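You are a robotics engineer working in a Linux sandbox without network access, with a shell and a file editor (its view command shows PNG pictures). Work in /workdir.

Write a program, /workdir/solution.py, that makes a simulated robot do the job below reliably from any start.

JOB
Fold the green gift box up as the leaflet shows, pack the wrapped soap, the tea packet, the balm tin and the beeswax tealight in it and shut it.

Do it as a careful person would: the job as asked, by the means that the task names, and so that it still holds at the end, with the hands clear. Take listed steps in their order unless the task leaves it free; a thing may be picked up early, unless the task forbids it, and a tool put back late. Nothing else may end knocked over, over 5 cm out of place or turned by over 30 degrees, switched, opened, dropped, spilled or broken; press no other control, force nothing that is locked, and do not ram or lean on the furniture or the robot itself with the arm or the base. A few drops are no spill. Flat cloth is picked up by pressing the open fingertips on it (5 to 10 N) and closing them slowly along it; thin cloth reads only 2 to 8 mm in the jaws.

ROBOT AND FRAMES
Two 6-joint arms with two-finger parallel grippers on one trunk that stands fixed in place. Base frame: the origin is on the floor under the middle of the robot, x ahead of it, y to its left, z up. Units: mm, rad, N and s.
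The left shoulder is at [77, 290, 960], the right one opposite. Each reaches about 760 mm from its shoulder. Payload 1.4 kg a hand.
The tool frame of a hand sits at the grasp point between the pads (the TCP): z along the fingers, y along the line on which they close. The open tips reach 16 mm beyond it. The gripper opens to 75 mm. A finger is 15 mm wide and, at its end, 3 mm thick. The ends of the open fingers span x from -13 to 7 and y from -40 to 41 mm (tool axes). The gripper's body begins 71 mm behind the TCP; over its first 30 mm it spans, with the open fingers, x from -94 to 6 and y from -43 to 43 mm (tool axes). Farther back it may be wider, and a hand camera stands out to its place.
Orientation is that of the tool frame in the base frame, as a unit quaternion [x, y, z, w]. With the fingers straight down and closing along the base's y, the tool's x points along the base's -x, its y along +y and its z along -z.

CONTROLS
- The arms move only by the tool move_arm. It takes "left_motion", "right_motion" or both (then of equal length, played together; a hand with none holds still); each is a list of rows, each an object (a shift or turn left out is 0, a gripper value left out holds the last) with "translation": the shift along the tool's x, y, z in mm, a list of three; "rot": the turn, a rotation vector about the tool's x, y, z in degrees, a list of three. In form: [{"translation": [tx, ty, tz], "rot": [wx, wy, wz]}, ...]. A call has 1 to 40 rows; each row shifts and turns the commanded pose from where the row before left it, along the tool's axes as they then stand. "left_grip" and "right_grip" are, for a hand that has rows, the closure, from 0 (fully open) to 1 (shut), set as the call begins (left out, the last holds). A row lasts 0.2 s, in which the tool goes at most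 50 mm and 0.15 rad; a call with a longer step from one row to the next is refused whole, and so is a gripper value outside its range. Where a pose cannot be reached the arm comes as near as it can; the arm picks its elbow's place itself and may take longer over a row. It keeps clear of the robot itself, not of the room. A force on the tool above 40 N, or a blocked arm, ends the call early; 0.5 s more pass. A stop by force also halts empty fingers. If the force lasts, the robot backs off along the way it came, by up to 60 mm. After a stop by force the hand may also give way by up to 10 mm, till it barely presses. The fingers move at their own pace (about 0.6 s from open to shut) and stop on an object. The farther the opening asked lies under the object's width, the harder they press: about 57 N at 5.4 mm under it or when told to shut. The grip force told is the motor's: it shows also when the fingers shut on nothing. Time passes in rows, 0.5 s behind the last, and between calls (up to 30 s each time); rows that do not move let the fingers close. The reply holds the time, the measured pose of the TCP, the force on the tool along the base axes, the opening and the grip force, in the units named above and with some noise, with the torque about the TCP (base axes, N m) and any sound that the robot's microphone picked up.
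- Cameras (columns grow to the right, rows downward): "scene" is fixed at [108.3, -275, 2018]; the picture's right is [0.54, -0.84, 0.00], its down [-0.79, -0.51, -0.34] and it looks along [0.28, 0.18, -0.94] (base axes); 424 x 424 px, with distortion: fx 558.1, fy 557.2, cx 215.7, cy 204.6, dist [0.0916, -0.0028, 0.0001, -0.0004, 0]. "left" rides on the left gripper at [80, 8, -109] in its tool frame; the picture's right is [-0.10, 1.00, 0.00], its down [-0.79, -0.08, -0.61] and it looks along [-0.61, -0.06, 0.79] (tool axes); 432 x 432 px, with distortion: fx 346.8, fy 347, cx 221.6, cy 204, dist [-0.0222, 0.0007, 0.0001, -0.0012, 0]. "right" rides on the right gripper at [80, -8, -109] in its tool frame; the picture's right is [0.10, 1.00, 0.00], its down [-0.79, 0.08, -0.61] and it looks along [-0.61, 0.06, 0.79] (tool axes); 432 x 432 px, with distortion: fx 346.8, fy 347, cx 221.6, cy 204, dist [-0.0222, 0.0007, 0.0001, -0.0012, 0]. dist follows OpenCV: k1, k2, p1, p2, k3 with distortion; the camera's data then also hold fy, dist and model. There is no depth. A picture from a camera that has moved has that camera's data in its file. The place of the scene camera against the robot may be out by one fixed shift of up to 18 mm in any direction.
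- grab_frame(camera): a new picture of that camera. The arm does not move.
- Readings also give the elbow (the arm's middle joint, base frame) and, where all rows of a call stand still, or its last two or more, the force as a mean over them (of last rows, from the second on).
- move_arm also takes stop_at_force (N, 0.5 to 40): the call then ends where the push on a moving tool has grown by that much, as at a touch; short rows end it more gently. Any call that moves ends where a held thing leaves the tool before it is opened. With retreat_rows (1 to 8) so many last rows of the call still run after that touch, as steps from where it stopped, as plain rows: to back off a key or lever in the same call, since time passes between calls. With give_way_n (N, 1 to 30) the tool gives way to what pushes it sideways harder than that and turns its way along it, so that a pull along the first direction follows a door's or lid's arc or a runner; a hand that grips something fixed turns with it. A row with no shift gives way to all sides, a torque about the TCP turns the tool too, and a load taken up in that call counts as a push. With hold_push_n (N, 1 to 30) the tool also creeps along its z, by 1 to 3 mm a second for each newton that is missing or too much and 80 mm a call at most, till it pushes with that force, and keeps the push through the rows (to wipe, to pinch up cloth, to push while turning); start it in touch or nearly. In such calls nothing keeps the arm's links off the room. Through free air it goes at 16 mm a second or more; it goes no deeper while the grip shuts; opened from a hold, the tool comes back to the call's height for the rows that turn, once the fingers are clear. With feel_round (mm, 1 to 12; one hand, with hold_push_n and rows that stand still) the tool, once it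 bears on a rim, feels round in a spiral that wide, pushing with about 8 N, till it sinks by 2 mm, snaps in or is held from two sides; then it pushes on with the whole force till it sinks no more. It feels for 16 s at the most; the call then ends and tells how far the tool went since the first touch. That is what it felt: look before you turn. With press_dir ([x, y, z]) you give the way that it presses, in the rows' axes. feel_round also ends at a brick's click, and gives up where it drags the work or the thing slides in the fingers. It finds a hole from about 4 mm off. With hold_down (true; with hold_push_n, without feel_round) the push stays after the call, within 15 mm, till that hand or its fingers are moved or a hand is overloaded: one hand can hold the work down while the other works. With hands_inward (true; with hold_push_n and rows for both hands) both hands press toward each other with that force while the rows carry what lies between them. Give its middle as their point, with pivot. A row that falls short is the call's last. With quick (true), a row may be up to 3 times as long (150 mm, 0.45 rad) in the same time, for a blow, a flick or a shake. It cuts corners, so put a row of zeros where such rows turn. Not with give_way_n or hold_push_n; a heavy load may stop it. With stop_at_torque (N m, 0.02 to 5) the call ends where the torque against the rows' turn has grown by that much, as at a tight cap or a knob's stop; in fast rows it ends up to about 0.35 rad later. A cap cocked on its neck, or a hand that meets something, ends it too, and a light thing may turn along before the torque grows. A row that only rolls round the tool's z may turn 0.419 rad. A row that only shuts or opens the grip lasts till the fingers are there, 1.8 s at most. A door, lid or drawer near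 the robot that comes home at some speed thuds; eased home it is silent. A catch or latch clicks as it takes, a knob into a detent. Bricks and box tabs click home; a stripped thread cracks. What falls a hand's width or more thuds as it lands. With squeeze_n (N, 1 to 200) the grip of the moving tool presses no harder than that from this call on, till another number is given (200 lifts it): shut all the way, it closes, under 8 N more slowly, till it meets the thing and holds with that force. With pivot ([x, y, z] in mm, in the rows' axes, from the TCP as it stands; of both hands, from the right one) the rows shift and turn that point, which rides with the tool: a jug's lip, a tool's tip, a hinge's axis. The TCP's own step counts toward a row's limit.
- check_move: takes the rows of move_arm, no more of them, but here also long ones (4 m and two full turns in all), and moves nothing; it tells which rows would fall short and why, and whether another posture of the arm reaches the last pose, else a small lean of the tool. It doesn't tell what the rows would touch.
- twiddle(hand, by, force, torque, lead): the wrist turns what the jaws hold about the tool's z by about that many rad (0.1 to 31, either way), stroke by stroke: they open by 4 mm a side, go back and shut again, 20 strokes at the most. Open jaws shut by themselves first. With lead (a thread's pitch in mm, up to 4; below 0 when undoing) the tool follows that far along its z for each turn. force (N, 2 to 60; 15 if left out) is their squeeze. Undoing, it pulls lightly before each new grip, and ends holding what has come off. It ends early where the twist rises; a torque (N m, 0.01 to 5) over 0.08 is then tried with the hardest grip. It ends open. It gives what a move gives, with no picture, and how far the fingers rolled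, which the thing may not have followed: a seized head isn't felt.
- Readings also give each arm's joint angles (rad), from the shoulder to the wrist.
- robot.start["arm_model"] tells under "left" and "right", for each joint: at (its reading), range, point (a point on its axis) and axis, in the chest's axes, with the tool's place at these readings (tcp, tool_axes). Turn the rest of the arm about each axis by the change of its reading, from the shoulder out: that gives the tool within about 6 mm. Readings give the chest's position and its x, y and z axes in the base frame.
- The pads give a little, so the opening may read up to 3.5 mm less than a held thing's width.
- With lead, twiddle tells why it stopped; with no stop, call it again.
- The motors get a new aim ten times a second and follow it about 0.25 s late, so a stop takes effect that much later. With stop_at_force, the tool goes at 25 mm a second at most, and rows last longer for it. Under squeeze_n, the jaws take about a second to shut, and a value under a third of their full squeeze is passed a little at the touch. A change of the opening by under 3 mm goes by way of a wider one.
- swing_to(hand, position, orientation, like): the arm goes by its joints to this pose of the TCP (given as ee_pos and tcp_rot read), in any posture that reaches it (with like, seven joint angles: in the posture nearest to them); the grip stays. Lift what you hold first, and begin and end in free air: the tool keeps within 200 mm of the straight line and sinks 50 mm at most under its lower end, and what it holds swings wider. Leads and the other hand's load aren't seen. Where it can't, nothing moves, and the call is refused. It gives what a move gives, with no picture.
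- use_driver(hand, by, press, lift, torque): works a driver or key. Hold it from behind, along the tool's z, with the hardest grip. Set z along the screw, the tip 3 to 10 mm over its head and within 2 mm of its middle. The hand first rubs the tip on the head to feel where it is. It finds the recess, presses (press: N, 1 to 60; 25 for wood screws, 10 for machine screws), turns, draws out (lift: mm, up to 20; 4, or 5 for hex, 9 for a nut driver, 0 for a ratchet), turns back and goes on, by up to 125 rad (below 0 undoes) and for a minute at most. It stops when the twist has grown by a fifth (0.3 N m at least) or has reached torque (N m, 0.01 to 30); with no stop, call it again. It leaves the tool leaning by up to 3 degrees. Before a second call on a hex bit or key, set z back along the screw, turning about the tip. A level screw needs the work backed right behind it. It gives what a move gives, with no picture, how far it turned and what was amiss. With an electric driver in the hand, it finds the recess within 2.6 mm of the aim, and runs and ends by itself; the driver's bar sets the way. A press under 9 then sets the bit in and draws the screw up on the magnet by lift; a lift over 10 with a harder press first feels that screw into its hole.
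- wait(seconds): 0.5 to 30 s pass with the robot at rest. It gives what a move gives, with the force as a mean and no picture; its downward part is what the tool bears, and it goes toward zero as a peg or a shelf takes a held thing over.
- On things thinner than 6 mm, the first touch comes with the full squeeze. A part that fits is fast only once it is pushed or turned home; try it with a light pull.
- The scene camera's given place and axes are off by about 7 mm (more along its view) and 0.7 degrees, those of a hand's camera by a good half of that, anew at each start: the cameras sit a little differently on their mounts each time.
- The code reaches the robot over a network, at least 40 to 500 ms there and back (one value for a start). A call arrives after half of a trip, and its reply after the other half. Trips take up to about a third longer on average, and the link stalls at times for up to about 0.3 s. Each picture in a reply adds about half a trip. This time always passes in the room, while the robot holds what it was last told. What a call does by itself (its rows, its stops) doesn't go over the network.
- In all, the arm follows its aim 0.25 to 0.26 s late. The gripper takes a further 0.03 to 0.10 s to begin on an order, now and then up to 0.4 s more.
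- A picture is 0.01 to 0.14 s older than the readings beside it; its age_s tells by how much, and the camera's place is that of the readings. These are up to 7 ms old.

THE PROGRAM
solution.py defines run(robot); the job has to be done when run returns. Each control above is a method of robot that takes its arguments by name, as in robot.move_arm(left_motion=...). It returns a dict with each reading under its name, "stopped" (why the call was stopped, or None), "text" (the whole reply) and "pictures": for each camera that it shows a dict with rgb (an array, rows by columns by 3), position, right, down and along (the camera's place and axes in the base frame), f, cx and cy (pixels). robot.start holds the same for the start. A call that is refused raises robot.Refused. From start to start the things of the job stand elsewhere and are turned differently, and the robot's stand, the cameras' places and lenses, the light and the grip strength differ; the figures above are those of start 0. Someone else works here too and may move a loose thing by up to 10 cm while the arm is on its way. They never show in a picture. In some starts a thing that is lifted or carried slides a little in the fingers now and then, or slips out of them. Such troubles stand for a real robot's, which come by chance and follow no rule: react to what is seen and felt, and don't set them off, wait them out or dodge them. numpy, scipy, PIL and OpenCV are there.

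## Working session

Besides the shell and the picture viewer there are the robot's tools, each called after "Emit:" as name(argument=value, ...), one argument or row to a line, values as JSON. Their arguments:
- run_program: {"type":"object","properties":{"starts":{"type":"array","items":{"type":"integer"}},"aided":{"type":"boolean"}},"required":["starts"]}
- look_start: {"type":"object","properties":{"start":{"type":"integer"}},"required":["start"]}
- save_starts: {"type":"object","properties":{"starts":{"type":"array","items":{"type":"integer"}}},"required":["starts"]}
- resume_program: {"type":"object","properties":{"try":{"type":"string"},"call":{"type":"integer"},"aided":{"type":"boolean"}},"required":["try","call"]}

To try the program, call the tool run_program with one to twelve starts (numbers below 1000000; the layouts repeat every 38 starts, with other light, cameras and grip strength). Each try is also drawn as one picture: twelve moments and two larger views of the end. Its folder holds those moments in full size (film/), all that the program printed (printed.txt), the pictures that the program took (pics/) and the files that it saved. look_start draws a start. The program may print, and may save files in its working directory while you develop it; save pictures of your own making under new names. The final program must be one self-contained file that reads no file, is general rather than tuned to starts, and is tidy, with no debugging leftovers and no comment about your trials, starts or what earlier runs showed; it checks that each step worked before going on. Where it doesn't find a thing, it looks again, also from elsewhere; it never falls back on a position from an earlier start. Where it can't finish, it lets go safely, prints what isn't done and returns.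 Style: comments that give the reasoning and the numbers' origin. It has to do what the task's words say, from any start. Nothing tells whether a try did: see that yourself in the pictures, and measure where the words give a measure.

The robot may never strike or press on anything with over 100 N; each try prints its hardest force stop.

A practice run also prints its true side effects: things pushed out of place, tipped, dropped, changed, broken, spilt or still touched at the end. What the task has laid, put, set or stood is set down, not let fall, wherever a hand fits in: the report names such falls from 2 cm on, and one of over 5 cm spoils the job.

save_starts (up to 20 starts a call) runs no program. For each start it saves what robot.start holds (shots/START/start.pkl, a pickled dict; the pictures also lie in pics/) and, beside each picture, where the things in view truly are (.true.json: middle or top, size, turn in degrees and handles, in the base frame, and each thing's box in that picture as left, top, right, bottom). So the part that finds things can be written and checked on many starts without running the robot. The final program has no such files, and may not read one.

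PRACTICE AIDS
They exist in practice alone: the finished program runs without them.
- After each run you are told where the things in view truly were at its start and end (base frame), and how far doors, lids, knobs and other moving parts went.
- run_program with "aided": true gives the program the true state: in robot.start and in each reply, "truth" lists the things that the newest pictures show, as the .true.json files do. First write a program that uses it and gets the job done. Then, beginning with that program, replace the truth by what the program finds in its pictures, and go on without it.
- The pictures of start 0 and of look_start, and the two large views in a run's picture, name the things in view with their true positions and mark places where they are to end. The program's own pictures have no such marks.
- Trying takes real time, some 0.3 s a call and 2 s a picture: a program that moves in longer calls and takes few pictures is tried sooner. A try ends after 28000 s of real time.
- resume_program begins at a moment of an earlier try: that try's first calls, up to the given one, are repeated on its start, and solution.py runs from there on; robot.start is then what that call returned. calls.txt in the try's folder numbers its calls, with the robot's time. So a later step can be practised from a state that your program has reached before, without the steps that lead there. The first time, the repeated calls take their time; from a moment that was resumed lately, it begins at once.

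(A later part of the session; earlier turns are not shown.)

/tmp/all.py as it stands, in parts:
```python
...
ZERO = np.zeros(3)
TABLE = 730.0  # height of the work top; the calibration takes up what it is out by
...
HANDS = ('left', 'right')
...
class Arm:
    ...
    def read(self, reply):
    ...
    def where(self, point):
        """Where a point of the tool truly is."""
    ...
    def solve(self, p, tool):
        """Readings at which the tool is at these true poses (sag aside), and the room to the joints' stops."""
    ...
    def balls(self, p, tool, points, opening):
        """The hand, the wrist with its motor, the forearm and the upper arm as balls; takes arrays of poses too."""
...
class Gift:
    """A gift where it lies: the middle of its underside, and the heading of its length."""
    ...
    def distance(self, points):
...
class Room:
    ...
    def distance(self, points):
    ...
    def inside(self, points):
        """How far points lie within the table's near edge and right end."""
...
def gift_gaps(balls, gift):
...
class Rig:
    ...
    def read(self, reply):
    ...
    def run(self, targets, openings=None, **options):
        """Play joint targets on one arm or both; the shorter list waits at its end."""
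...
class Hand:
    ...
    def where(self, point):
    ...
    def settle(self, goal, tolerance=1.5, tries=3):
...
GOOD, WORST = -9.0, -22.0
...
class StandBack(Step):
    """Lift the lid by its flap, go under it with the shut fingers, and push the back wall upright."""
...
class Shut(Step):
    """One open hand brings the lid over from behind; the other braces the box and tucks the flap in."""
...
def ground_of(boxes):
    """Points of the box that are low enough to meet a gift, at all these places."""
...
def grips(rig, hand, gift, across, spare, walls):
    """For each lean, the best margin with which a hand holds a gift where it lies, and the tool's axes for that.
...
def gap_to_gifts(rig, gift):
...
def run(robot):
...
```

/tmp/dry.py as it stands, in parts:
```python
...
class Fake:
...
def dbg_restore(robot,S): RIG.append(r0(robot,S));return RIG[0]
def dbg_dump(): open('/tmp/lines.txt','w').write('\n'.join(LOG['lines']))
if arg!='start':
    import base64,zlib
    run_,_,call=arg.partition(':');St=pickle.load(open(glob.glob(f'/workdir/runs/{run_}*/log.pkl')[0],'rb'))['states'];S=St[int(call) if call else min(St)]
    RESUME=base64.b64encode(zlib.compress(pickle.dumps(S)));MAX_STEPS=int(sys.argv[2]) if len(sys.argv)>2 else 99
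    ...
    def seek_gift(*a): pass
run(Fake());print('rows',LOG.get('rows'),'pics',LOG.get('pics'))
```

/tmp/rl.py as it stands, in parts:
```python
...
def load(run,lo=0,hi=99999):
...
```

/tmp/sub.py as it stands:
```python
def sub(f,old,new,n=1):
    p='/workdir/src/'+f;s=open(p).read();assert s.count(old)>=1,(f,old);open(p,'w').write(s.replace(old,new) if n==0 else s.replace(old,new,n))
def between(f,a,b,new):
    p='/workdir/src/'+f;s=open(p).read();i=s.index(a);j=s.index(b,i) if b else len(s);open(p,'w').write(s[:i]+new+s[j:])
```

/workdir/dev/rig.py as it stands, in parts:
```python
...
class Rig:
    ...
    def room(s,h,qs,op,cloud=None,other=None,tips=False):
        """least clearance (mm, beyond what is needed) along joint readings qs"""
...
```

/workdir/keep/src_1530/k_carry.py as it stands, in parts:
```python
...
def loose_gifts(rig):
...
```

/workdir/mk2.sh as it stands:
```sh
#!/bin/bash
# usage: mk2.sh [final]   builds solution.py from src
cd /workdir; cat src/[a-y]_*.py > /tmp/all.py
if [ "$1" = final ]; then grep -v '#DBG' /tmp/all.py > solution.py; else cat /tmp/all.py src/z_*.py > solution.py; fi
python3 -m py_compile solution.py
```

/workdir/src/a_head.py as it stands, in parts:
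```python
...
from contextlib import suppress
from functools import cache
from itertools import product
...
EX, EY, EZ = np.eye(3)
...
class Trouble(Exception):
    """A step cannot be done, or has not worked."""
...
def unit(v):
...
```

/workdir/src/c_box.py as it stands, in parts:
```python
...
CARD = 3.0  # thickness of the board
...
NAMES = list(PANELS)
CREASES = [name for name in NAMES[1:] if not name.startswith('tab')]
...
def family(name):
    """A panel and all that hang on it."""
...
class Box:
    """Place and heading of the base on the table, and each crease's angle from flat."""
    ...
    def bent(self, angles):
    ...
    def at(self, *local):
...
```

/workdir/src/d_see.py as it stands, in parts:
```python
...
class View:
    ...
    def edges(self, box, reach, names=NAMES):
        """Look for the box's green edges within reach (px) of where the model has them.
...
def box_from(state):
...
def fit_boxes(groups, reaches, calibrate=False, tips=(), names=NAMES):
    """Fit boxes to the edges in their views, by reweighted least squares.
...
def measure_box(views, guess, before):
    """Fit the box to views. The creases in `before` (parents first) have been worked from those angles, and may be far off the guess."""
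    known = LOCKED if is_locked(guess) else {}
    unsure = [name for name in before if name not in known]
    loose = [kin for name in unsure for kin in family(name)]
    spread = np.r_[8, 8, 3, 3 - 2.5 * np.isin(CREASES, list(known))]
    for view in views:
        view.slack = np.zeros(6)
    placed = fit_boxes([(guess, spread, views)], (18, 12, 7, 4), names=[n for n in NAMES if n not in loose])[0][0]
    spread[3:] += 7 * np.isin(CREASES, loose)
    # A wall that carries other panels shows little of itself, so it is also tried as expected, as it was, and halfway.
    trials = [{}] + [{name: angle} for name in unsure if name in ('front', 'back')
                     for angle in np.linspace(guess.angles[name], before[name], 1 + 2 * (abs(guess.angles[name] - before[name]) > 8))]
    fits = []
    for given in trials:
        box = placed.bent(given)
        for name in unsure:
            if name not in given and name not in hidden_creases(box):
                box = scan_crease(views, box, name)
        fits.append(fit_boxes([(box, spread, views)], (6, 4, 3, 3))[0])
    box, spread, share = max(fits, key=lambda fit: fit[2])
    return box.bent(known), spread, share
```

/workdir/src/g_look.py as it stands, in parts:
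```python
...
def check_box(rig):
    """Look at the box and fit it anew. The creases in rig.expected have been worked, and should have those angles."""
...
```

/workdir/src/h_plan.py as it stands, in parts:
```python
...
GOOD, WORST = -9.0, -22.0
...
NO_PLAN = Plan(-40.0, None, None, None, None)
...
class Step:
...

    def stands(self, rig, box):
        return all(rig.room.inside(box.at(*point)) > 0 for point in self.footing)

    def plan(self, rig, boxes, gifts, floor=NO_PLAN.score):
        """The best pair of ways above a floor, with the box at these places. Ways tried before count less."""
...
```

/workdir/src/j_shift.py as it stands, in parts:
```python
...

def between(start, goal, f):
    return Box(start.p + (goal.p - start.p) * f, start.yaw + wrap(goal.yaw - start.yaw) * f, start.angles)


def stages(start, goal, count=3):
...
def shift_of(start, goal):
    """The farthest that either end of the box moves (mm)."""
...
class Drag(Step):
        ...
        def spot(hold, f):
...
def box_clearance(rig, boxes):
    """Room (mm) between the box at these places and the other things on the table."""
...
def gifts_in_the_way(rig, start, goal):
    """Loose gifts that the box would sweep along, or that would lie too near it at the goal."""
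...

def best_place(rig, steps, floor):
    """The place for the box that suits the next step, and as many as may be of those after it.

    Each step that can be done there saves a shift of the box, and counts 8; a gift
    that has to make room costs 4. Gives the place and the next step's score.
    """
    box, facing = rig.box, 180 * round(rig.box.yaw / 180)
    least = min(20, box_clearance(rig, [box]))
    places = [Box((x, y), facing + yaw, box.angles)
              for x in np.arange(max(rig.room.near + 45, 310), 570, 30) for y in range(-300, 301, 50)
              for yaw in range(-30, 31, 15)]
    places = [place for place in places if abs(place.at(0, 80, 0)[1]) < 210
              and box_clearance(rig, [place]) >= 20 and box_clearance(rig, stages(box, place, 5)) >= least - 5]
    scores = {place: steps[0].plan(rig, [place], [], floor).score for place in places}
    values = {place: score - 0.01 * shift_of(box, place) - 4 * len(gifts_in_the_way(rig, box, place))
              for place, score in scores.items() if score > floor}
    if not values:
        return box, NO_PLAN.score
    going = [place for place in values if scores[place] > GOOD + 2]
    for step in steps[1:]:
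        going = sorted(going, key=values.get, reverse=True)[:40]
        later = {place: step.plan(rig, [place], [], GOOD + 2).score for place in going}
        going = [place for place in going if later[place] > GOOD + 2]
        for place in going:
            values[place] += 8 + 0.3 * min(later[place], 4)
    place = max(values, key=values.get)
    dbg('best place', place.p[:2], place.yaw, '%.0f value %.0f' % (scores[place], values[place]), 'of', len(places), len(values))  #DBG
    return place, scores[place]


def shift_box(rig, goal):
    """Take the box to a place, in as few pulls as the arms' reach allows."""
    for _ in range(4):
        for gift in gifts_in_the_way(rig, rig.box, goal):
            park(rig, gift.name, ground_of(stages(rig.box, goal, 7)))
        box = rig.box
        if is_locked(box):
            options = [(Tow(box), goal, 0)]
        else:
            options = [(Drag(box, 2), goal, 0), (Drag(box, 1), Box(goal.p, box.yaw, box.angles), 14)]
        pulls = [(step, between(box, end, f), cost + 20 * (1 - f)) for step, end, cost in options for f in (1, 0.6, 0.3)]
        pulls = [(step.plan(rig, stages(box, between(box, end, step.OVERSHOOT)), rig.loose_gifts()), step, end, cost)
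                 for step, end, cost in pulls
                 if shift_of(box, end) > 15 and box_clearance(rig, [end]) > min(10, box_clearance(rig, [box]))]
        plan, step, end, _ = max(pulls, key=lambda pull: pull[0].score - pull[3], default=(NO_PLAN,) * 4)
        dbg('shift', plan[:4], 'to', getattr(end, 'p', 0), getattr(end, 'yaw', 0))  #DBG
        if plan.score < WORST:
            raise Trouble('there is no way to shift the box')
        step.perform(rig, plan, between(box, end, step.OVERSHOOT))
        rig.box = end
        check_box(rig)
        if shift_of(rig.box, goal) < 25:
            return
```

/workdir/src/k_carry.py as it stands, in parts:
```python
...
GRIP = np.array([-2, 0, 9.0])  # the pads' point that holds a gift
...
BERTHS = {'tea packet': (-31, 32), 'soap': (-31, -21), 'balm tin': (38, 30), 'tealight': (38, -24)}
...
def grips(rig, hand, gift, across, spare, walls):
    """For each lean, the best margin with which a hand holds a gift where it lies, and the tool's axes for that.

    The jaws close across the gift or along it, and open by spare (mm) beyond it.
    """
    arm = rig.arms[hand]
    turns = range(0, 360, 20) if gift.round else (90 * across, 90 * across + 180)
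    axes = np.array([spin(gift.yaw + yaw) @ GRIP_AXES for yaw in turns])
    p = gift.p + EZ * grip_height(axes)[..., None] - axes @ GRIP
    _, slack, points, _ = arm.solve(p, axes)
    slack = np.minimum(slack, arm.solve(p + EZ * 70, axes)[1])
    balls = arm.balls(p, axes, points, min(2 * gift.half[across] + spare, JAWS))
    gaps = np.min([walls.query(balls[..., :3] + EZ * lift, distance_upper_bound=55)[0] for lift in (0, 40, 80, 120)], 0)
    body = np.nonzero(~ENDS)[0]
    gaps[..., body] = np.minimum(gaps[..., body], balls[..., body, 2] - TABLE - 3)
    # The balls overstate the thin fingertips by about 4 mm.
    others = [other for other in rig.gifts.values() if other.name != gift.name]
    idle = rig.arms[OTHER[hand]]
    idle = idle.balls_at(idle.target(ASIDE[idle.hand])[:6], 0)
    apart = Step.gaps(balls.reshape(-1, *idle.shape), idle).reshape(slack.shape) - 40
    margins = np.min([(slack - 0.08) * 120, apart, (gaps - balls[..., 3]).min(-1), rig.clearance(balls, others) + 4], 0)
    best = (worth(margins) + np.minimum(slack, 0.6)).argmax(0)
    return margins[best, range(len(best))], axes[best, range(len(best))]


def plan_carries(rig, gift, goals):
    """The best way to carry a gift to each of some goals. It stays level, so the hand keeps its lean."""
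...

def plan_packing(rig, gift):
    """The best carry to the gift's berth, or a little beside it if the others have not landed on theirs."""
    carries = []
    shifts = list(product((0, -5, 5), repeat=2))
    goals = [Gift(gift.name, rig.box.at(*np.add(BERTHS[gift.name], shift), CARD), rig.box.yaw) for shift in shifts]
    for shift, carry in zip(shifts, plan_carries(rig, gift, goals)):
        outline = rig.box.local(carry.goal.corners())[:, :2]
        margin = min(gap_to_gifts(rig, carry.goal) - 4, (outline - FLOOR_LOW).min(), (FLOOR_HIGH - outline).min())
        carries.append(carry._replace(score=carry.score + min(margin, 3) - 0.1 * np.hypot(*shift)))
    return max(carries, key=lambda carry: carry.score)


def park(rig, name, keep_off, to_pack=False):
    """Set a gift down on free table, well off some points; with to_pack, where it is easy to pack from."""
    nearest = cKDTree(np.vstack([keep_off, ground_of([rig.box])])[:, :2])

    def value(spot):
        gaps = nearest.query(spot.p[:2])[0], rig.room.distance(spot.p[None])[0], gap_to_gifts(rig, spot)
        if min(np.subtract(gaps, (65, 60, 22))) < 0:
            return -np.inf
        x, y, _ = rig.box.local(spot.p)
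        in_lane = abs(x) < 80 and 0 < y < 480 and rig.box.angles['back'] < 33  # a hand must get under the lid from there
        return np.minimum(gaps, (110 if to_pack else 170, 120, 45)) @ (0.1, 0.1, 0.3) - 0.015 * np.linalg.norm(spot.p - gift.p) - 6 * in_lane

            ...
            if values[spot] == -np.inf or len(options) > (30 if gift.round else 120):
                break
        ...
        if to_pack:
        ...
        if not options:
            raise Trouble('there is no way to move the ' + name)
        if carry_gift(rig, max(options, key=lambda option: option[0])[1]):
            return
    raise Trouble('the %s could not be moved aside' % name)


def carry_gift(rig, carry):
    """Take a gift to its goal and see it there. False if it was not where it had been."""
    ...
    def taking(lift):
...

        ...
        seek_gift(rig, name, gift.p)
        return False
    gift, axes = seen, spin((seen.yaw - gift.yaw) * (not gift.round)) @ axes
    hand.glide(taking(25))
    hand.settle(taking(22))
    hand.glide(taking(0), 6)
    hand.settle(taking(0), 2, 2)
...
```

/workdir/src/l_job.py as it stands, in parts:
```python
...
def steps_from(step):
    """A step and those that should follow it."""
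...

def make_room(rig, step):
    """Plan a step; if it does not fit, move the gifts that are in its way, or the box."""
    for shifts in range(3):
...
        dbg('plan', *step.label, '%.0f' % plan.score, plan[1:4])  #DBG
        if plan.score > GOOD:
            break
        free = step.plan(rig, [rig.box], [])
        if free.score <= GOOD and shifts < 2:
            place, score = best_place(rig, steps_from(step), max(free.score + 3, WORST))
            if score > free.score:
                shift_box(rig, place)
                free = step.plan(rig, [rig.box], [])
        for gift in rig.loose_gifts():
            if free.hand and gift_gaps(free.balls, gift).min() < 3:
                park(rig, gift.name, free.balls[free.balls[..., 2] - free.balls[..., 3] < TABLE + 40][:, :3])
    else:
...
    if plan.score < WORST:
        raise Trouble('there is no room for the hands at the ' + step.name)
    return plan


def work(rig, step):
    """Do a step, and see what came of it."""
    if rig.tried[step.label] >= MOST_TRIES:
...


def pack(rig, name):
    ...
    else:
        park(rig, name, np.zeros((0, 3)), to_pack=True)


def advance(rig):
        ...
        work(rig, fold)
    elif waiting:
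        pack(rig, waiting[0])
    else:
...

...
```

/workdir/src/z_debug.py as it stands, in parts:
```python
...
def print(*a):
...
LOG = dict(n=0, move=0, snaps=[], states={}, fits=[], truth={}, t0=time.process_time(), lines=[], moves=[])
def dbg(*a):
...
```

```bash
cd /workdir; cat > /tmp/t3.py <<'E'
exec(open('/tmp/rl.py').read())
np.set_printoptions(precision=1)
L,V=load('063_start7',99,100);f=[f for f in L['fits'] if f['n']==100][0]
b0=box_from(f['guess']);g=b0.bent(f['expected']);sp=np.r_[8,8,3,[3]*len(CREASES)]
pl=fit_boxes([(g,sp,V)],(18,12,7,4),names=[n for n in NAMES if n not in family('side+')])[0][0]
for a in range(0,90,4):
    t=pl.bent({'side+':a});miss=np.concatenate([v.edges(t,3,['side+'])[1] for v in V]);m2=np.concatenate([v.edges(t,3,family('side+'))[1] for v in V])
    print(a,len(miss),'%.1f'%(np.nansum(1.6-(miss/3.5)**2)-0.6*len(miss)),len(m2),'%.1f'%(np.nansum(1.6-(m2/3.5)**2)-0.6*len(m2)))
print({n:f['truth'][n]['now'] for n in family('side+')})
E
python3 /tmp/t3.py
```

```text
0 57 -7.1 171 21.2
4 57 19.8 171 73.5
8 57 29.7 171 95.5
12 57 45.5 171 126.2
16 57 53.3 175 143.3
20 57 51.4 175 139.0
24 57 44.1 197 134.3
28 57 36.9 220 118.3
32 83 48.5 255 124.3
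36 109 55.8 299 131.2
40 109 55.4 254 107.0
44 104 58.2 242 99.9
48 56 39.4 174 70.5
52 56 46.4 174 75.8
56 56 49.3 175 72.9
60 56 44.7 172 64.7
64 55 30.7 171 43.4
68 55 17.7 165 17.6
72 55 -20.8 150 -36.6
76 56 -31.8 137 -56.6
80 54 -31.5 127 -55.0
84 52 -31.2 123 -61.1
88 52 -31.2 121 -63.5
{'side+': 19.5, 'front ear+': 0.1, 'back ear+': 0.2}
```

```bash
cd /workdir; cat > /tmp/e3.py <<'E'
exec(open('/tmp/sub.py').read())
between('d_see.py',"    # A wall that carries other panels","    fits = []\n",'''    # A panel that carries others shows little of itself, so it is also tried as expected, as it was, and halfway.
    trials = [{}] + [{name: angle} for name in unsure[:1] if name != 'top' and len(family(name)) > 1
                     for angle in np.linspace(guess.angles[name], before[name], 1 + 2 * (abs(guess.angles[name] - before[name]) > 8))]
''')
E
python3 /tmp/e3.py; ./mk2.sh; (python3 /tmp/tfit.py 063 7,9,0,10,13,15 "any(n[:4]=='side' for n in f['expected'])" > /tmp/o1.txt 2>&1 &  python3 /tmp/tfit.py 063 12,6,2,4,11,14 "any(n[:4]=='side' for n in f['expected'])" > /tmp/o2.txt 2>&1; wait); cat /tmp/o1.txt /tmp/o2.txt | wc -l;  cat /tmp/o1.txt /tmp/o2.txt | grep BAD; grep "7 100" /tmp/o1.txt; cat /tmp/o1.txt /tmp/o2.txt | python3 -c "
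import sys,re,numpy as np
E=[]
for l in sys.stdin:
    m=re.search(r'side. (-?\d+)>(-?\d+)\|(-?\d+)',l)
    if m and int(m[3])>60: E.append((int(m[1])-int(m[3]),int(m[2])-int(m[3])))
E=np.array(E);print(len(E),E.mean(0),E.std(0),E.min(0),E.max(0))"
```

```text
106
063_start0 242 0.77>0.77 side+ 79>79|88 front ear+ 66>66|67 0.4s BAD
063_start7 100 0.87>0.93 side+ 56>17|20 0.3s 
74 [-0.58108108 -0.56756757] [1.16255493 1.16341855] [-9 -9] [1 1]
```

```bash
cd /workdir; cat > /tmp/e4.py <<'E'
exec(open('/tmp/sub.py').read())
sub('h_plan.py','''    def stands(self, rig, box):
        return all(rig.room.inside(box.at(*point)) > 0 for point in self.footing)
''','''    def stands(self, rig, box, margin=0):
        return all(rig.room.inside(box.at(*point)) > margin for point in self.footing)
''')
between('j_shift.py','def best_place(','    values = {place: score','''def free_places(rig):
    """Other places, on a grid, to which the box can be slid without meeting anything that is mapped."""
    box, facing = rig.box, 180 * round(rig.box.yaw / 180)
    least = min(20, box_clearance(rig, [box]))
    places = [Box((x, y), facing + yaw, box.angles)
              for x in np.arange(max(rig.room.near + 45, 310), 570, 30) for y in range(-300, 301, 50)
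              for yaw in range(-30, 31, 15)]
    return [place for place in places if abs(place.at(0, 80, 0)[1]) < 210 and shift_of(box, place) > NEAR_ENOUGH
            and box_clearance(rig, [place]) >= 20 and box_clearance(rig, stages(box, place, 5)) >= least - 5]


def best_place(rig, steps, floor):
    """The place for the box that suits the next step, and as many as may be of those after it.

    Each step that can be done there saves a shift of the box, and counts 8; a gift
    that has to make room costs 4. Gives the place and the next step's score.
    """
    def score_at(place, step, least):
        # The box ends up to 12 mm beside the place that it was meant for.
        return step.plan(rig, [place], [], least).score if step.stands(rig, place, 12) else NO_PLAN.score

    def attempt(place):
        return steps[0].label, *place.p, place.yaw

    box = rig.box
    scores = {place: score_at(place, steps[0], floor) for place in free_places(rig)}
''')
sub('j_shift.py',"- 4 * len(gifts_in_the_way(rig, box, place))\n","- 4 * len(gifts_in_the_way(rig, box, place)) - 20 * rig.tried[attempt(place)]\n")
sub('j_shift.py',"later = {place: step.plan(rig, [place], [], GOOD + 2).score for place in going}","later = {place: score_at(place, step, GOOD + 2) for place in going}")
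sub('j_shift.py',"'of', len(places), len(values))  #DBG\n    return place, scores[place]\n","""'of', len(scores), len(values))  #DBG
    rig.tried[attempt(place)] += 1
    return place, scores[place]


def packing_place(rig):
    \"\"\"The place where the box can be shut, and to which the fewest gifts have to be carried in two goes.\"\"\"
    shut, trial = Shut(rig.box), copy(rig)
    scores = {place: shut.plan(rig, [place], [], GOOD + 2).score for place in free_places(rig) + [rig.box]}
    in_the_way = {place: gifts_in_the_way(rig, rig.box, place) for place in scores if scores[place] > GOOD + 2}
    values = {place: 0.3 * min(scores[place], 8) - 0.01 * shift_of(rig.box, place) - 4 * (len(gifts) + (place is not rig.box))
              for place, gifts in in_the_way.items()}
    best = -np.inf, rig.box
    for place in sorted(values, key=values.get, reverse=True):
        if values[place] <= best[0]:
            break
        trial.box = place
        carries = [plan_carries(trial, gift, [berth(place, gift.name)])[0] for gift in rig.loose_gifts() if gift not in in_the_way[place]]
        value = values[place] - sum(np.interp(carry.score, (GOOD, GOOD + 1, 4), (5, 2, 0)) for carry in carries)
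        best = max(best, (value, place), key=lambda entry: entry[0])
    dbg('best place', best[1].p[:2], best[1].yaw, '%.0f value %.0f' % (scores[best[1]], best[0]), 'for packing of', len(values))  #DBG
    return best[1]
""")
sub('j_shift.py','''    for _ in range(4):
        for gift in gifts_in_the_way''','''    for _ in range(4):
        if shift_of(rig.box, goal) < NEAR_ENOUGH:
            return
        for gift in gifts_in_the_way''')
sub('j_shift.py','''        check_box(rig)
        if shift_of(rig.box, goal) < 25:
            return
''','''        check_box(rig)
''')
sub('j_shift.py',"            raise Trouble('there is no way to shift the box')\n","            return\n")
sub('j_shift.py','"""Take the box to a place, in as few pulls as the arms\' reach allows."""','"""Take the box to a place, or as far toward it as the arms reach, in few pulls."""')
sub('j_shift.py','def between(start, goal, f):','NEAR_ENOUGH = 25.0  # mm from its goal within which the box is left\n\n\ndef between(start, goal, f):')
sub('a_head.py','from functools import cache','from copy import copy\nfrom functools import cache')
sub('k_carry.py','def plan_packing(rig, gift):','''def berth(box, name, shift=(0, 0)):
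    return Gift(name, box.at(*np.add(BERTHS[name], shift), CARD), box.yaw)


def plan_packing(rig, gift):''')
sub('k_carry.py',"[Gift(gift.name, rig.box.at(*np.add(BERTHS[gift.name], shift), CARD), rig.box.yaw) for shift in shifts]","[berth(rig.box, gift.name, shift) for shift in shifts]")
sub('k_carry.py','''    slack = np.minimum(slack, arm.solve(p + EZ * 70, axes)[1])
''','''    # The hand also has to rise from there; and a nearly straight arm follows small corrections badly.
    slack = np.min([slack] + [arm.solve(p + shift, axes)[1] for shift in (EZ * 70, unit(gift.p - arm.origin) * 14)], 0)
''')
sub('k_carry.py','''    hand.settle(taking(22))
''','''    hand.settle(taking(22), tries=4)
    if np.linalg.norm(hand.where(GRIP) - taking(22).place) > 8:
        rig.tried[name, carry.hand, carry.across] += 1
        raise Trouble('the hand does not come to rest over the ' + name)
''')
sub('l_job.py','''    elif waiting:
        pack''','''    elif waiting and not rig.tried['packing place']:
        rig.tried['packing place'] += 1
        shift_box(rig, packing_place(rig))
    elif waiting:
        pack''')
E
python3 /tmp/e4.py; ./mk2.sh; (time python3 /tmp/dry.py 061_start7) 2>&1 | tail -8; grep -n "best\|^[0-9]* plan\|carry\|say\|state" /tmp/lines.txt | cut -c1-130 | tail -42
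```

```text
Trouble: there is no way to move the tea packet
Trouble: there is no way to move the tea packet
435 end  cpu 51
rows 3111 pics 87

real	0m52.393s
user	0m51.837s
sys	0m0.155s
54:149 carry tea packet 16 left 1 [403. 233.] -> [543. 268.] 0
64:175 plan Overfold side- 0 ('right', (35, -1, 0, -20), ((0, 50, 3.0), 222))
69:189   state 187 cpu 28
70:189 plan FoldEar front ear+ -40 (None, None, None)
71:189 best place [ 433. -200.] 15 4 value 60 of 156 70
77:200 plan FoldEar front ear+ 4 ('right', (1, 12, 10), ((0, 170, 3.0), 54))
79:214   state 212 cpu 34
80:214 plan FoldEar front ear- 7 ('right', (-1, 0, -45), ((0, 170, 3.0), 41))
82:228   state 226 cpu 34
83:228 plan FoldEar back ear+ 2 ('right', (1, 0, -10), ((0, 220, 3.0), 298))
85:242   state 240 cpu 35
86:242 plan FoldEar back ear- 7 ('right', (-1, -12, -45), ((0, 220, 3.0), 49))
88:257   state 255 cpu 35
89:257 plan Overfold top 11 ('right', (0, -1, 15, -3), ((0, 140, 3.0), 5))
96:275   state 273 cpu 36
97:275 plan Overfold front -6 ('right', (0, -1, 0, -3), ((0, 5, 3.0), 281))
102:291   state 289 cpu 36
103:291 plan RollIn front 6 ('right', (-1, 25), ((0, 110, 3.0), 49))
114:313   state 311 cpu 36
115:313 plan Lever wing+ -5 ('left', (0, 1, -15), None)
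120:325   state 323 cpu 37
121:325 plan Overfold wing+ -13 ('left', (15, 1, -30, -10), ((-32, 140, 3.0), 9))
122:325 best place [553. -50.] 30 -0 value 7 of 164 48
124:334 plan Overfold wing+ -0 ('left', (-15, 1, -30, -10), ((-32, 195, 3.0), 124))
129:348   state 346 cpu 42
130:348 plan Lever wing- 6 ('left', (-15, -1, 15), None)
135:360   state 358 cpu 42
136:360 plan Overfold wing- -40 (None, None, None)
137:360 best place [ 523. -100.] 0 -0 value 17 of 179 33
139:369 plan Overfold wing- -0 ('right', (0, 1, -30, -10), ((32, 225, 3.0), 172))
144:385   state 383 cpu 47
145:385 plan Lever flap 3 ('left', (-35, 1, -15), None)
150:397   state 395 cpu 47
151:397 plan Overfold flap 12 ('left', (-35, 1, 0, -10), ((-35, 130, 3.0), 61))
155:411   state 409 cpu 48
156:411 plan StandBack back -34 ('left', (1, -30), ((-20, -5, 3.0), 73))
157:411 carry tealight 15 left 0 [613. 268.] -> [403. 268.] 0
161:424 say Trouble: there is no way to move the tea packet
162:430   state 428 cpu 50
163:430 plan StandBack back -34 ('left', (1, -30), ((-20, -5, 3.0), 73))
164:430 say Trouble: there is no way to move the tea packet
165:435   state 433 cpu 51
```

```bash
cd /workdir; cat > /tmp/t4.py <<'E'
import sys;sys.argv=['x','061_start7']
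s=open('/tmp/dry.py').read()
exec(s[:s.index('run(Fake())')])
try: run(Fake())
finally: pickle.dump(LOG['states'],open('/tmp/dry_states.pkl','wb'))
E
python3 /tmp/t4.py > /dev/null; cat > /tmp/t5.py <<'E'
import sys;sys.argv=['x','061_start7']
s=open('/tmp/dry.py').read()
exec(s[:s.index('run(Fake())')])
St=pickle.load(open('/tmp/dry_states.pkl','rb'));S=St[max(St)]
rig=dbg_restore(Fake(),S)
print(rig.box.p,rig.box.yaw,{n:(g.p,g.yaw) for n,g in rig.gifts.items()},rig.room.near,rig.room.right)
step=StandBack(rig.box);free=step.plan(rig,[rig.box],[]);print(free[:4])
keep=free.balls[free.balls[..., 2] - free.balls[..., 3] < TABLE + 40][:, :3]
nearest = cKDTree(np.vstack([keep, ground_of([rig.box])])[:, :2])
import matplotlib
E
sed -i '$d' /tmp/t5.py; cat >> /tmp/t5.py <<'E'
for x in np.arange(rig.room.near+45,640,35):
    row=''
    for y in np.arange(520,rig.room.right+45,-35):
        sp=Gift('tea packet',[x,y,TABLE]);g=nearest.query(sp.p[:2])[0],rig.room.distance(sp.p[None])[0],gap_to_gifts(rig,sp)
        row+='k' if g[0]<65 else 'r' if g[1]<60 else 'g' if g[2]<22 else '.'
    print('%.0f'%x,row)
g=rig.gifts['tea packet']
cloud = rig.box.cloud();walls = cKDTree(np.vstack([cloud[cloud[:, 2] > TABLE + 8], ZERO]))
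for h in HANDS:
    for ac in (0,1): print(h,ac,grips(rig,h,g,ac,24,walls)[0])
E
python3 /tmp/t5.py
```

```text
[ 523. -100.  730.] 3.552713678800501e-15 {'soap': (array([455. , 351.5, 730. ]), np.float64(71.5)), 'balm tin': (array([ 613., -397.,  730.]), 0), 'tea packet': (array([543., 268., 730.]), 0), 'tealight': (array([403., 268., 730.]), 0)} 358.0 -442.0
(np.float64(-8.484032752437333), 'left', (1, 0), ((-20, -5, 3.0), 138))
403 rrrrrrggg.kkkkkkkkkkkk.....
438 rrrrrrgggkkkkkkkkkkkkk.....
473 rrrrrrkkkkkkkkkkkkkkkk.....
508 rrrrrkkkkkkkkkkkkkkkkk.....
543 rrrrrkkkkkkkkkkkkkkkkk...gg
578 rrrrrkkkkkkkkkkkkkkkkk...gg
613 rrrrrkkkkkkkkkkkkkkkkk...gg
left 0 [11.  19.  26.  19.3  8.9 -2.7]
left 1 [-74.5 -23.7  30.7  30.   28.2  18. ]
right 0 [-202.1 -239.8 -272.  -227.8 -189.1 -159.9]
right 1 [-215.2 -246.  -272.9 -235.9 -203.8 -179.7]
```

```bash
cd /workdir; cat > /tmp/e5.py <<'E'
exec(open('/tmp/sub.py').read())
between('j_shift.py','def best_place(','def packing_place','''def gifts_under(rig, plan):
    """Loose gifts that lie where a plan has the hands."""
    return [gift for gift in rig.loose_gifts() if plan.hand and gift_gaps(plan.balls, gift).min() < 3]


def best_place(rig, steps, floor):
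    """The place for the box that suits the next step, and as many as may be of those after it; None if there is none.

    Each step that can be done there saves a shift of the box, and counts 8; a gift that has to make room costs 4.
    """
    def plan_at(place, step, least):
        # The box ends up to 12 mm beside the place that it was meant for.
        return step.plan(rig, [place], [], least) if step.stands(rig, place, 12) else NO_PLAN

    def attempt(place):
        return steps[0].label, *place.p, place.yaw

    plans = {place: plan_at(place, steps[0], floor) for place in free_places(rig)}
    values = {place: min(plan.score, 6) - 0.01 * shift_of(rig.box, place) - 20 * rig.tried[attempt(place)]
              - 4 * len({*gifts_in_the_way(rig, rig.box, place), *gifts_under(rig, plan)})
              for place, plan in plans.items() if plan.hand}
    if not values:
        return None
    going = [place for place in values if plans[place].score > GOOD + 2]
    for step in steps[1:]:
        going = sorted(going, key=values.get, reverse=True)[:40]
        later = {place: plan_at(place, step, GOOD + 2).score for place in going}
        going = [place for place in going if later[place] > GOOD + 2]
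        for place in going:
            values[place] += 8 + 0.3 * min(later[place], 4)
    place = max(values, key=values.get)
    dbg('best place', place.p[:2], place.yaw, '%.0f value %.0f' % (plans[place].score, values[place]), 'of', len(plans), len(values))  #DBG
    rig.tried[attempt(place)] += 1
    return place


''')
sub('j_shift.py','''        for gift in gifts_in_the_way(rig, rig.box, goal):
            park(rig, gift.name, ground_of(stages(rig.box, goal, 7)))
''','''        if not all(park(rig, gift.name, ground_of(stages(rig.box, goal, 7))) for gift in gifts_in_the_way(rig, rig.box, goal)):
            return
''')
between('l_job.py','def make_room(','def work(','''def make_room(rig, step):
    """Plan a step; while it does not fit, move the box, or the gifts that are in its way."""
    shifts, too_many = 0, 2  # one shift of the box is less work than moving two gifts
    for rounds_left in range(5, -1, -1):
        plan = step.plan(rig, [rig.box], rig.loose_gifts())
        dbg('plan', *step.label, '%.0f' % plan.score, plan[1:4])  #DBG
        if plan.score > GOOD or not rounds_left:
            break
        free = step.plan(rig, [rig.box], [])
        gifts = gifts_under(rig, free)
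        place = (shifts < 2 and (free.score <= GOOD or len(gifts) >= too_many)
                 and best_place(rig, steps_from(step), max(min(free.score, GOOD) + 3, WORST)))
        if place:
            shift_box(rig, place)
            shifts, too_many = shifts + 1, np.inf
        elif not gifts:
            break
        elif not all(park(rig, gift.name, free.balls[free.balls[..., 2] - free.balls[..., 3] < TABLE + 40][:, :3]) for gift in gifts):
            too_many = 1
    if plan.score < WORST:
        raise Trouble('there is no room for the hands at the ' + step.name)
    return plan


''')
sub('l_job.py','''    else:
        park(rig, name, np.zeros((0, 3)), to_pack=True)
''','''    elif not park(rig, name, np.zeros((0, 3)), to_pack=True):
        raise Trouble('there is no way to move the ' + name)
''')
sub('k_carry.py','''    """Set a gift down on free table, well off some points; with to_pack, where it is easy to pack from."""''','''    """Set a gift down on free table, well off some points; with to_pack, where it is easy to pack from. False if there is no such place."""''')
sub('k_carry.py','''            raise Trouble('there is no way to move the ' + name)
        if carry_gift(rig, max(options, key=lambda option: option[0])[1]):
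            return
''','''            return False
        if carry_gift(rig, max(options, key=lambda option: option[0])[1]):
            return True
''')
E
python3 /tmp/e5.py; ./mk2.sh; cat > /tmp/ds.py <<'E'
import sys,re
out=[]
for l in open(sys.argv[1]):
    n,_,r=l.rstrip().partition(' ')
    if r.startswith('plan'): out.append(r.split("(")[0][5:].replace('Overfold','Ov').replace('FoldEar ','').replace('Lever','Lv').replace('front ear','fe').replace('back ear','be').strip()+('L' if "('left" in r else 'R'))
    elif r.startswith('shift'): out.append('shift' if 'None, None, None' not in r else 'NOSHIFT')
    elif r.startswith('best'): out.append('->('+re.sub(r'[\[\]. ]+',' ',r[10:].split('value')[0]).strip()[:16]+')')
    elif r.startswith('carry'): out.append('carry:'+r.split()[1]+re.search(r' (-?\d+) (l|r)',r).expand(r'\1\2'))
    elif r.startswith('say'): out.append('\n'+r+'\n')
    elif r.startswith('end'): out.append(r)
print(', '.join(out))
E
sed -i "s#open('/tmp/lines.txt','w')#open(os.environ.get('OUT','/tmp/lines.txt'),'w')#" /tmp/dry.py
cat > /tmp/dryall.sh <<'E'
#!/bin/bash
# dryall.sh run_start ...
printf '%s\n' "$@" | xargs -P 2 -I{} sh -c 'OUT=/tmp/dry_{}.txt python3 /tmp/dry.py {} > /tmp/dry_{}.out 2>&1'
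for r in "$@"; do echo "== $r $(tail -1 /tmp/dry_$r.out)"; grep -A12 Traceback /tmp/dry_$r.out | tail -6; python3 /tmp/ds.py /tmp/dry_$r.txt; done
E
chmod +x /tmp/dryall.sh; sed -i "s#glob.glob(f'/workdir/runs/{run_}\*/log.pkl')\[0\]#f'/workdir/runs/{run_}/log.pkl'#" /tmp/dry.py; time /tmp/dryall.sh 061_start7 063_start11 063_start0 063_start2 063_start4 063_start9
```

```text
== 061_start7 rows 3108 pics 85
Lv side+ -40R, ->(403 -250 -30 4), shift, Lv side+ 4R, Ov side+ -6R, Lv side- -40R, ->(463 -250 -30 1), carry:tea14l, shift, Lv side- 1R, Ov side- -40R, ->(523 0 30 3), carry:tealight15l, carry:balm15r, Ov side- -40R, ->(553 -50 15 0), Ov side- -40R, 
say Trouble: there is no room for the hands at the side-
, Ov side- -40R, ->(523 -50 30 0), carry:tea16l, shift, Ov side- 0R, fe+ -40R, ->(433 -200 15 4), shift, fe+ 4R, fe- 7R, be+ 2R, be- 7R, Ov top 11R, Ov front -6R, RollIn front 6R, Lv wing+ -5L, Ov wing+ -13L, ->(553 -50 30 -0), shift, Ov wing+ -0L, Lv wing- 6L, Ov wing- -40R, ->(523 -100 0 -0), shift, Ov wing- -0R, Lv flap 3L, Ov flap 12L, StandBack back -34L, carry:tealight15l, StandBack back -34L, StandBack back -34L, StandBack back -34L, StandBack back -34L, StandBack back -34L, 
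say Trouble: there is no room for the hands at the back
, StandBack back -34L, StandBack back -34L, StandBack back -34L, StandBack back -34L, StandBack back -34L, StandBack back -34L, 
say Trouble: there is no room for the hands at the back
, end  cpu 55
== 063_start11 rows 3184 pics 89
Lv side+ -6R, Ov side+ 3L, Lv side- -11R, ->(335 -100 180 3), carry:tealight16l, carry:balm15l, shift, Lv side- 3R, Ov side- -6R, fe+ -6L, fe- 1L, be+ -2R, be- 4R, Ov top 11L, Ov front 6L, RollIn front 1L, Lv wing+ -40R, ->(545 50 150 7), carry:tea16l, carry:soap-20r, carry:tealight14l, carry:balm15l, shift, Lv wing+ 7R, Ov wing+ 12L, Lv wing- -6R, Ov wing- -4R, Lv flap -2R, Ov flap 13R, StandBack back -23R, ->(485 50 165 -8), shift, StandBack back -8R, ->(425 0 165 12), shift, carry:tea5l, carry:soap6r, carry:balm10l, carry:tealight8l, Shut lid 12R, 
say done
, end  cpu 29
== 063_start0 rows 3655 pics 97
Lv side+ -16R, ->(395 -250 -30 4), shift, Lv side+ 4R, Ov side+ -2R, Lv side- -40R, ->(455 -250 -30 1), carry:tealight15l, shift, Lv side- 1R, Ov side- -40R, ->(515 0 30 3), carry:soap1l, Ov side- -40R, ->(515 -50 30 0), carry:tea16l, carry:balm15r, shift, Ov side- 0R, fe+ -40R, ->(425 -150 15 5), shift, fe+ 5R, fe- 7R, be+ -5R, be- 7R, Ov top 11R, Ov front -2R, RollIn front 6R, Lv wing+ 1L, Ov wing+ -10L, ->(545 -150 30 1), shift, Ov wing+ 1L, Lv wing- 3L, Ov wing- -40R, ->(425 -200 -30 7), shift, Ov wing- 7L, Lv flap -4L, Ov flap 9L, StandBack back -20L, ->(395 -250 0 -7), shift, StandBack back -7L, ->(395 -100 0 12), shift, carry:tea10l, carry:soap-1l, carry:balm8r, carry:tealight7l, Shut lid 12L, 
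say done
, end  cpu 47
== 063_start2 rows 3353 pics 84
Lv side+ -6R, Ov side+ -18R, ->(403 -100 -30 9), carry:tea15l, carry:balm15l, shift, Ov side+ 9R, Lv side- 4R, Ov side- -40R, ->(493 -200 0 -5), shift, Ov side- -5L, fe+ -6R, fe- 7R, be+ -40R, ->(433 -150 30 4), shift, be+ 4R, be- 7R, Ov top 11R, Ov front -7R, RollIn front 6R, Lv wing+ 6L, Ov wing+ 9L, Lv wing- -40R, ->(403 -200 -15 4), shift, Lv wing- 4R, Ov wing- 7L, Lv flap 5L, Ov flap 12L, StandBack back -8L, ->(403 -100 30 9), shift, carry:tea2l, carry:soap13l, carry:balm5l, carry:tealight8l, Shut lid 9L, 
say done
, end  cpu 56
== 063_start4 rows 2930 pics 80
Lv side+ -18R, ->(370 -100 345 3), shift, Lv side+ 3R, Ov side+ 3R, Lv side- 4R, Ov side- -40R, ->(430 -200 360 -1), shift, Ov side- -1R, fe+ -5R, fe- 7R, be+ -40R, ->(370 -100 375 1), shift, be+ 1R, be- -1R, Ov top 11R, Ov front -2R, RollIn front 6R, Lv wing+ 2L, Ov wing+ 3L, Lv wing- -40R, ->(370 -200 345 7), shift, Lv wing- 7R, Ov wing- 7L, Lv flap 5L, Ov flap 13L, StandBack back -8L, ->(340 -100 345 12), shift, carry:tea15l, carry:soap13l, carry:balm7l, carry:tealight5l, Shut lid 12L, 
say done
, end  cpu 53
== 063_start9 rows 3206 pics 85
Lv side+ -18L, ->(415 -150 -30 2), shift, Lv side+ 2R, Ov side+ 4R, Lv side- 5R, Ov side- -40R, ->(505 -200 0 -6), shift, Ov side- -6L, fe+ -6R, fe- 7R, be+ -40R, ->(385 -50 0 4), carry:balm16l, shift, be+ 4L, be- -1L, Ov top 11R, Ov front 5R, RollIn front 6R, Lv wing+ -3L, Ov wing+ 5L, Lv wing- -40R, ->(385 -200 -30 5), shift, Lv wing- 5R, Ov wing- 8L, Lv flap 1L, Ov flap 9L, StandBack back -11L, ->(445 -250 0 -7), shift, StandBack back -7L, ->(415 -50 -30 9), shift, carry:tea7l, carry:soap16l, carry:balm8l, carry:tealight7l, Shut lid 9L, 
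say done
, end  cpu 44
real	2m37.734s
user	4m46.721s
sys	0m0.488s
```

```bash
cd /workdir; cat > /tmp/e6.py <<'E'
exec(open('/tmp/sub.py').read())
sub('l_job.py','''        place = (shifts < 2 and (free.score <= GOOD or len(gifts) >= too_many)
                 and best_place(rig, steps_from(step), max(min(free.score, GOOD) + 3, WORST)))
''','''        floor = WORST if stuck else GOOD if free.score > GOOD else max(free.score + 3, WORST)
        # One shift of the box is less work than moving two gifts.
        crowded = stuck or len(gifts) > 1 and not shifts
        place = shifts < 3 and (free.score <= GOOD or crowded) and best_place(rig, steps_from(step), floor)
''')
sub('l_job.py','''    shifts, too_many = 0, 2  # one shift of the box is less work than moving two gifts
''','''    shifts, stuck = 0, False
''')
between('l_job.py','''            shifts, too_many = shifts + 1''','''    if plan.score < WORST''','''            shifts, stuck = shifts + 1, False
        elif gifts and not stuck:
            low = free.balls[free.balls[..., 2] - free.balls[..., 3] < TABLE + 40][:, :3]
            stuck = not all(park(rig, gift.name, low) for gift in gifts)
        else:
            break
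''')
sub('k_carry.py','''        if min(np.subtract(gaps, (65, 60, 22))) < 0:
''','''        radius = np.linalg.norm(spot.half - spot.corner) + spot.corner
        if min(np.subtract(gaps, (radius + 30, radius + 15, 18))) < 0:
''')
sub('j_shift.py',"- 4 * len({*gifts_in","- 5 * len({*gifts_in")
sub('j_shift.py',"has to make room costs 4.","has to make room costs 5.")
E
python3 /tmp/e6.py; ./mk2.sh; time /tmp/dryall.sh 061_start7 063_start0
```

```text
== 061_start7 rows 3590 pics 93
Lv side+ -40R, ->(403 -250 -30 4), shift, Lv side+ 4R, Ov side+ -6R, Lv side- -40R, ->(463 -250 -30 1), carry:tea14l, shift, Lv side- 1R, Ov side- -40R, ->(523 -150 30 -7), carry:balm15l, shift, Ov side- -7R, fe+ -40R, ->(433 -200 15 4), shift, fe+ 4R, fe- 7R, be+ 2R, be- 7R, Ov top 11R, Ov front -6R, RollIn front 6R, Lv wing+ -5L, Ov wing+ -13L, ->(553 -100 30 -1), shift, Ov wing+ -1L, Lv wing- 4L, Ov wing- -40R, ->(523 -100 0 -0), shift, Ov wing- -0R, Lv flap 3L, Ov flap 12L, StandBack back -11L, ->(403 -250 0 -7), shift, StandBack back -7L, ->(403 -50 -30 9), shift, carry:tea7l, carry:soap-3l, carry:balm8l, carry:tealight7l, Shut lid 9L, 
say done
, end  cpu 48
== 063_start0 rows 3456 pics 93
Lv side+ -16R, ->(395 -250 -30 4), shift, Lv side+ 4R, Ov side+ -2R, Lv side- -40R, ->(455 -250 -30 1), carry:tealight15l, shift, Lv side- 1R, Ov side- -40R, ->(515 -150 30 -7), carry:balm16l, shift, Ov side- -7R, fe+ -40R, ->(425 -150 15 5), shift, fe+ 5R, fe- 7R, be+ -5R, be- 7R, Ov top 11R, Ov front -2R, RollIn front 6R, Lv wing+ 1L, Ov wing+ -10L, ->(545 -150 30 1), shift, Ov wing+ 1L, Lv wing- 3L, Ov wing- -40R, ->(425 -200 -30 7), shift, Ov wing- 7L, Lv flap -4L, Ov flap 9L, StandBack back -28L, ->(395 -250 0 -7), shift, StandBack back -7L, ->(395 -100 15 11), shift, carry:tea15l, carry:soap-6l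, carry:balm7l, carry:tealight7l, Shut lid 11L, 
say done
, end  cpu 50
real	0m51.559s
user	1m39.076s
sys	0m0.333s
```

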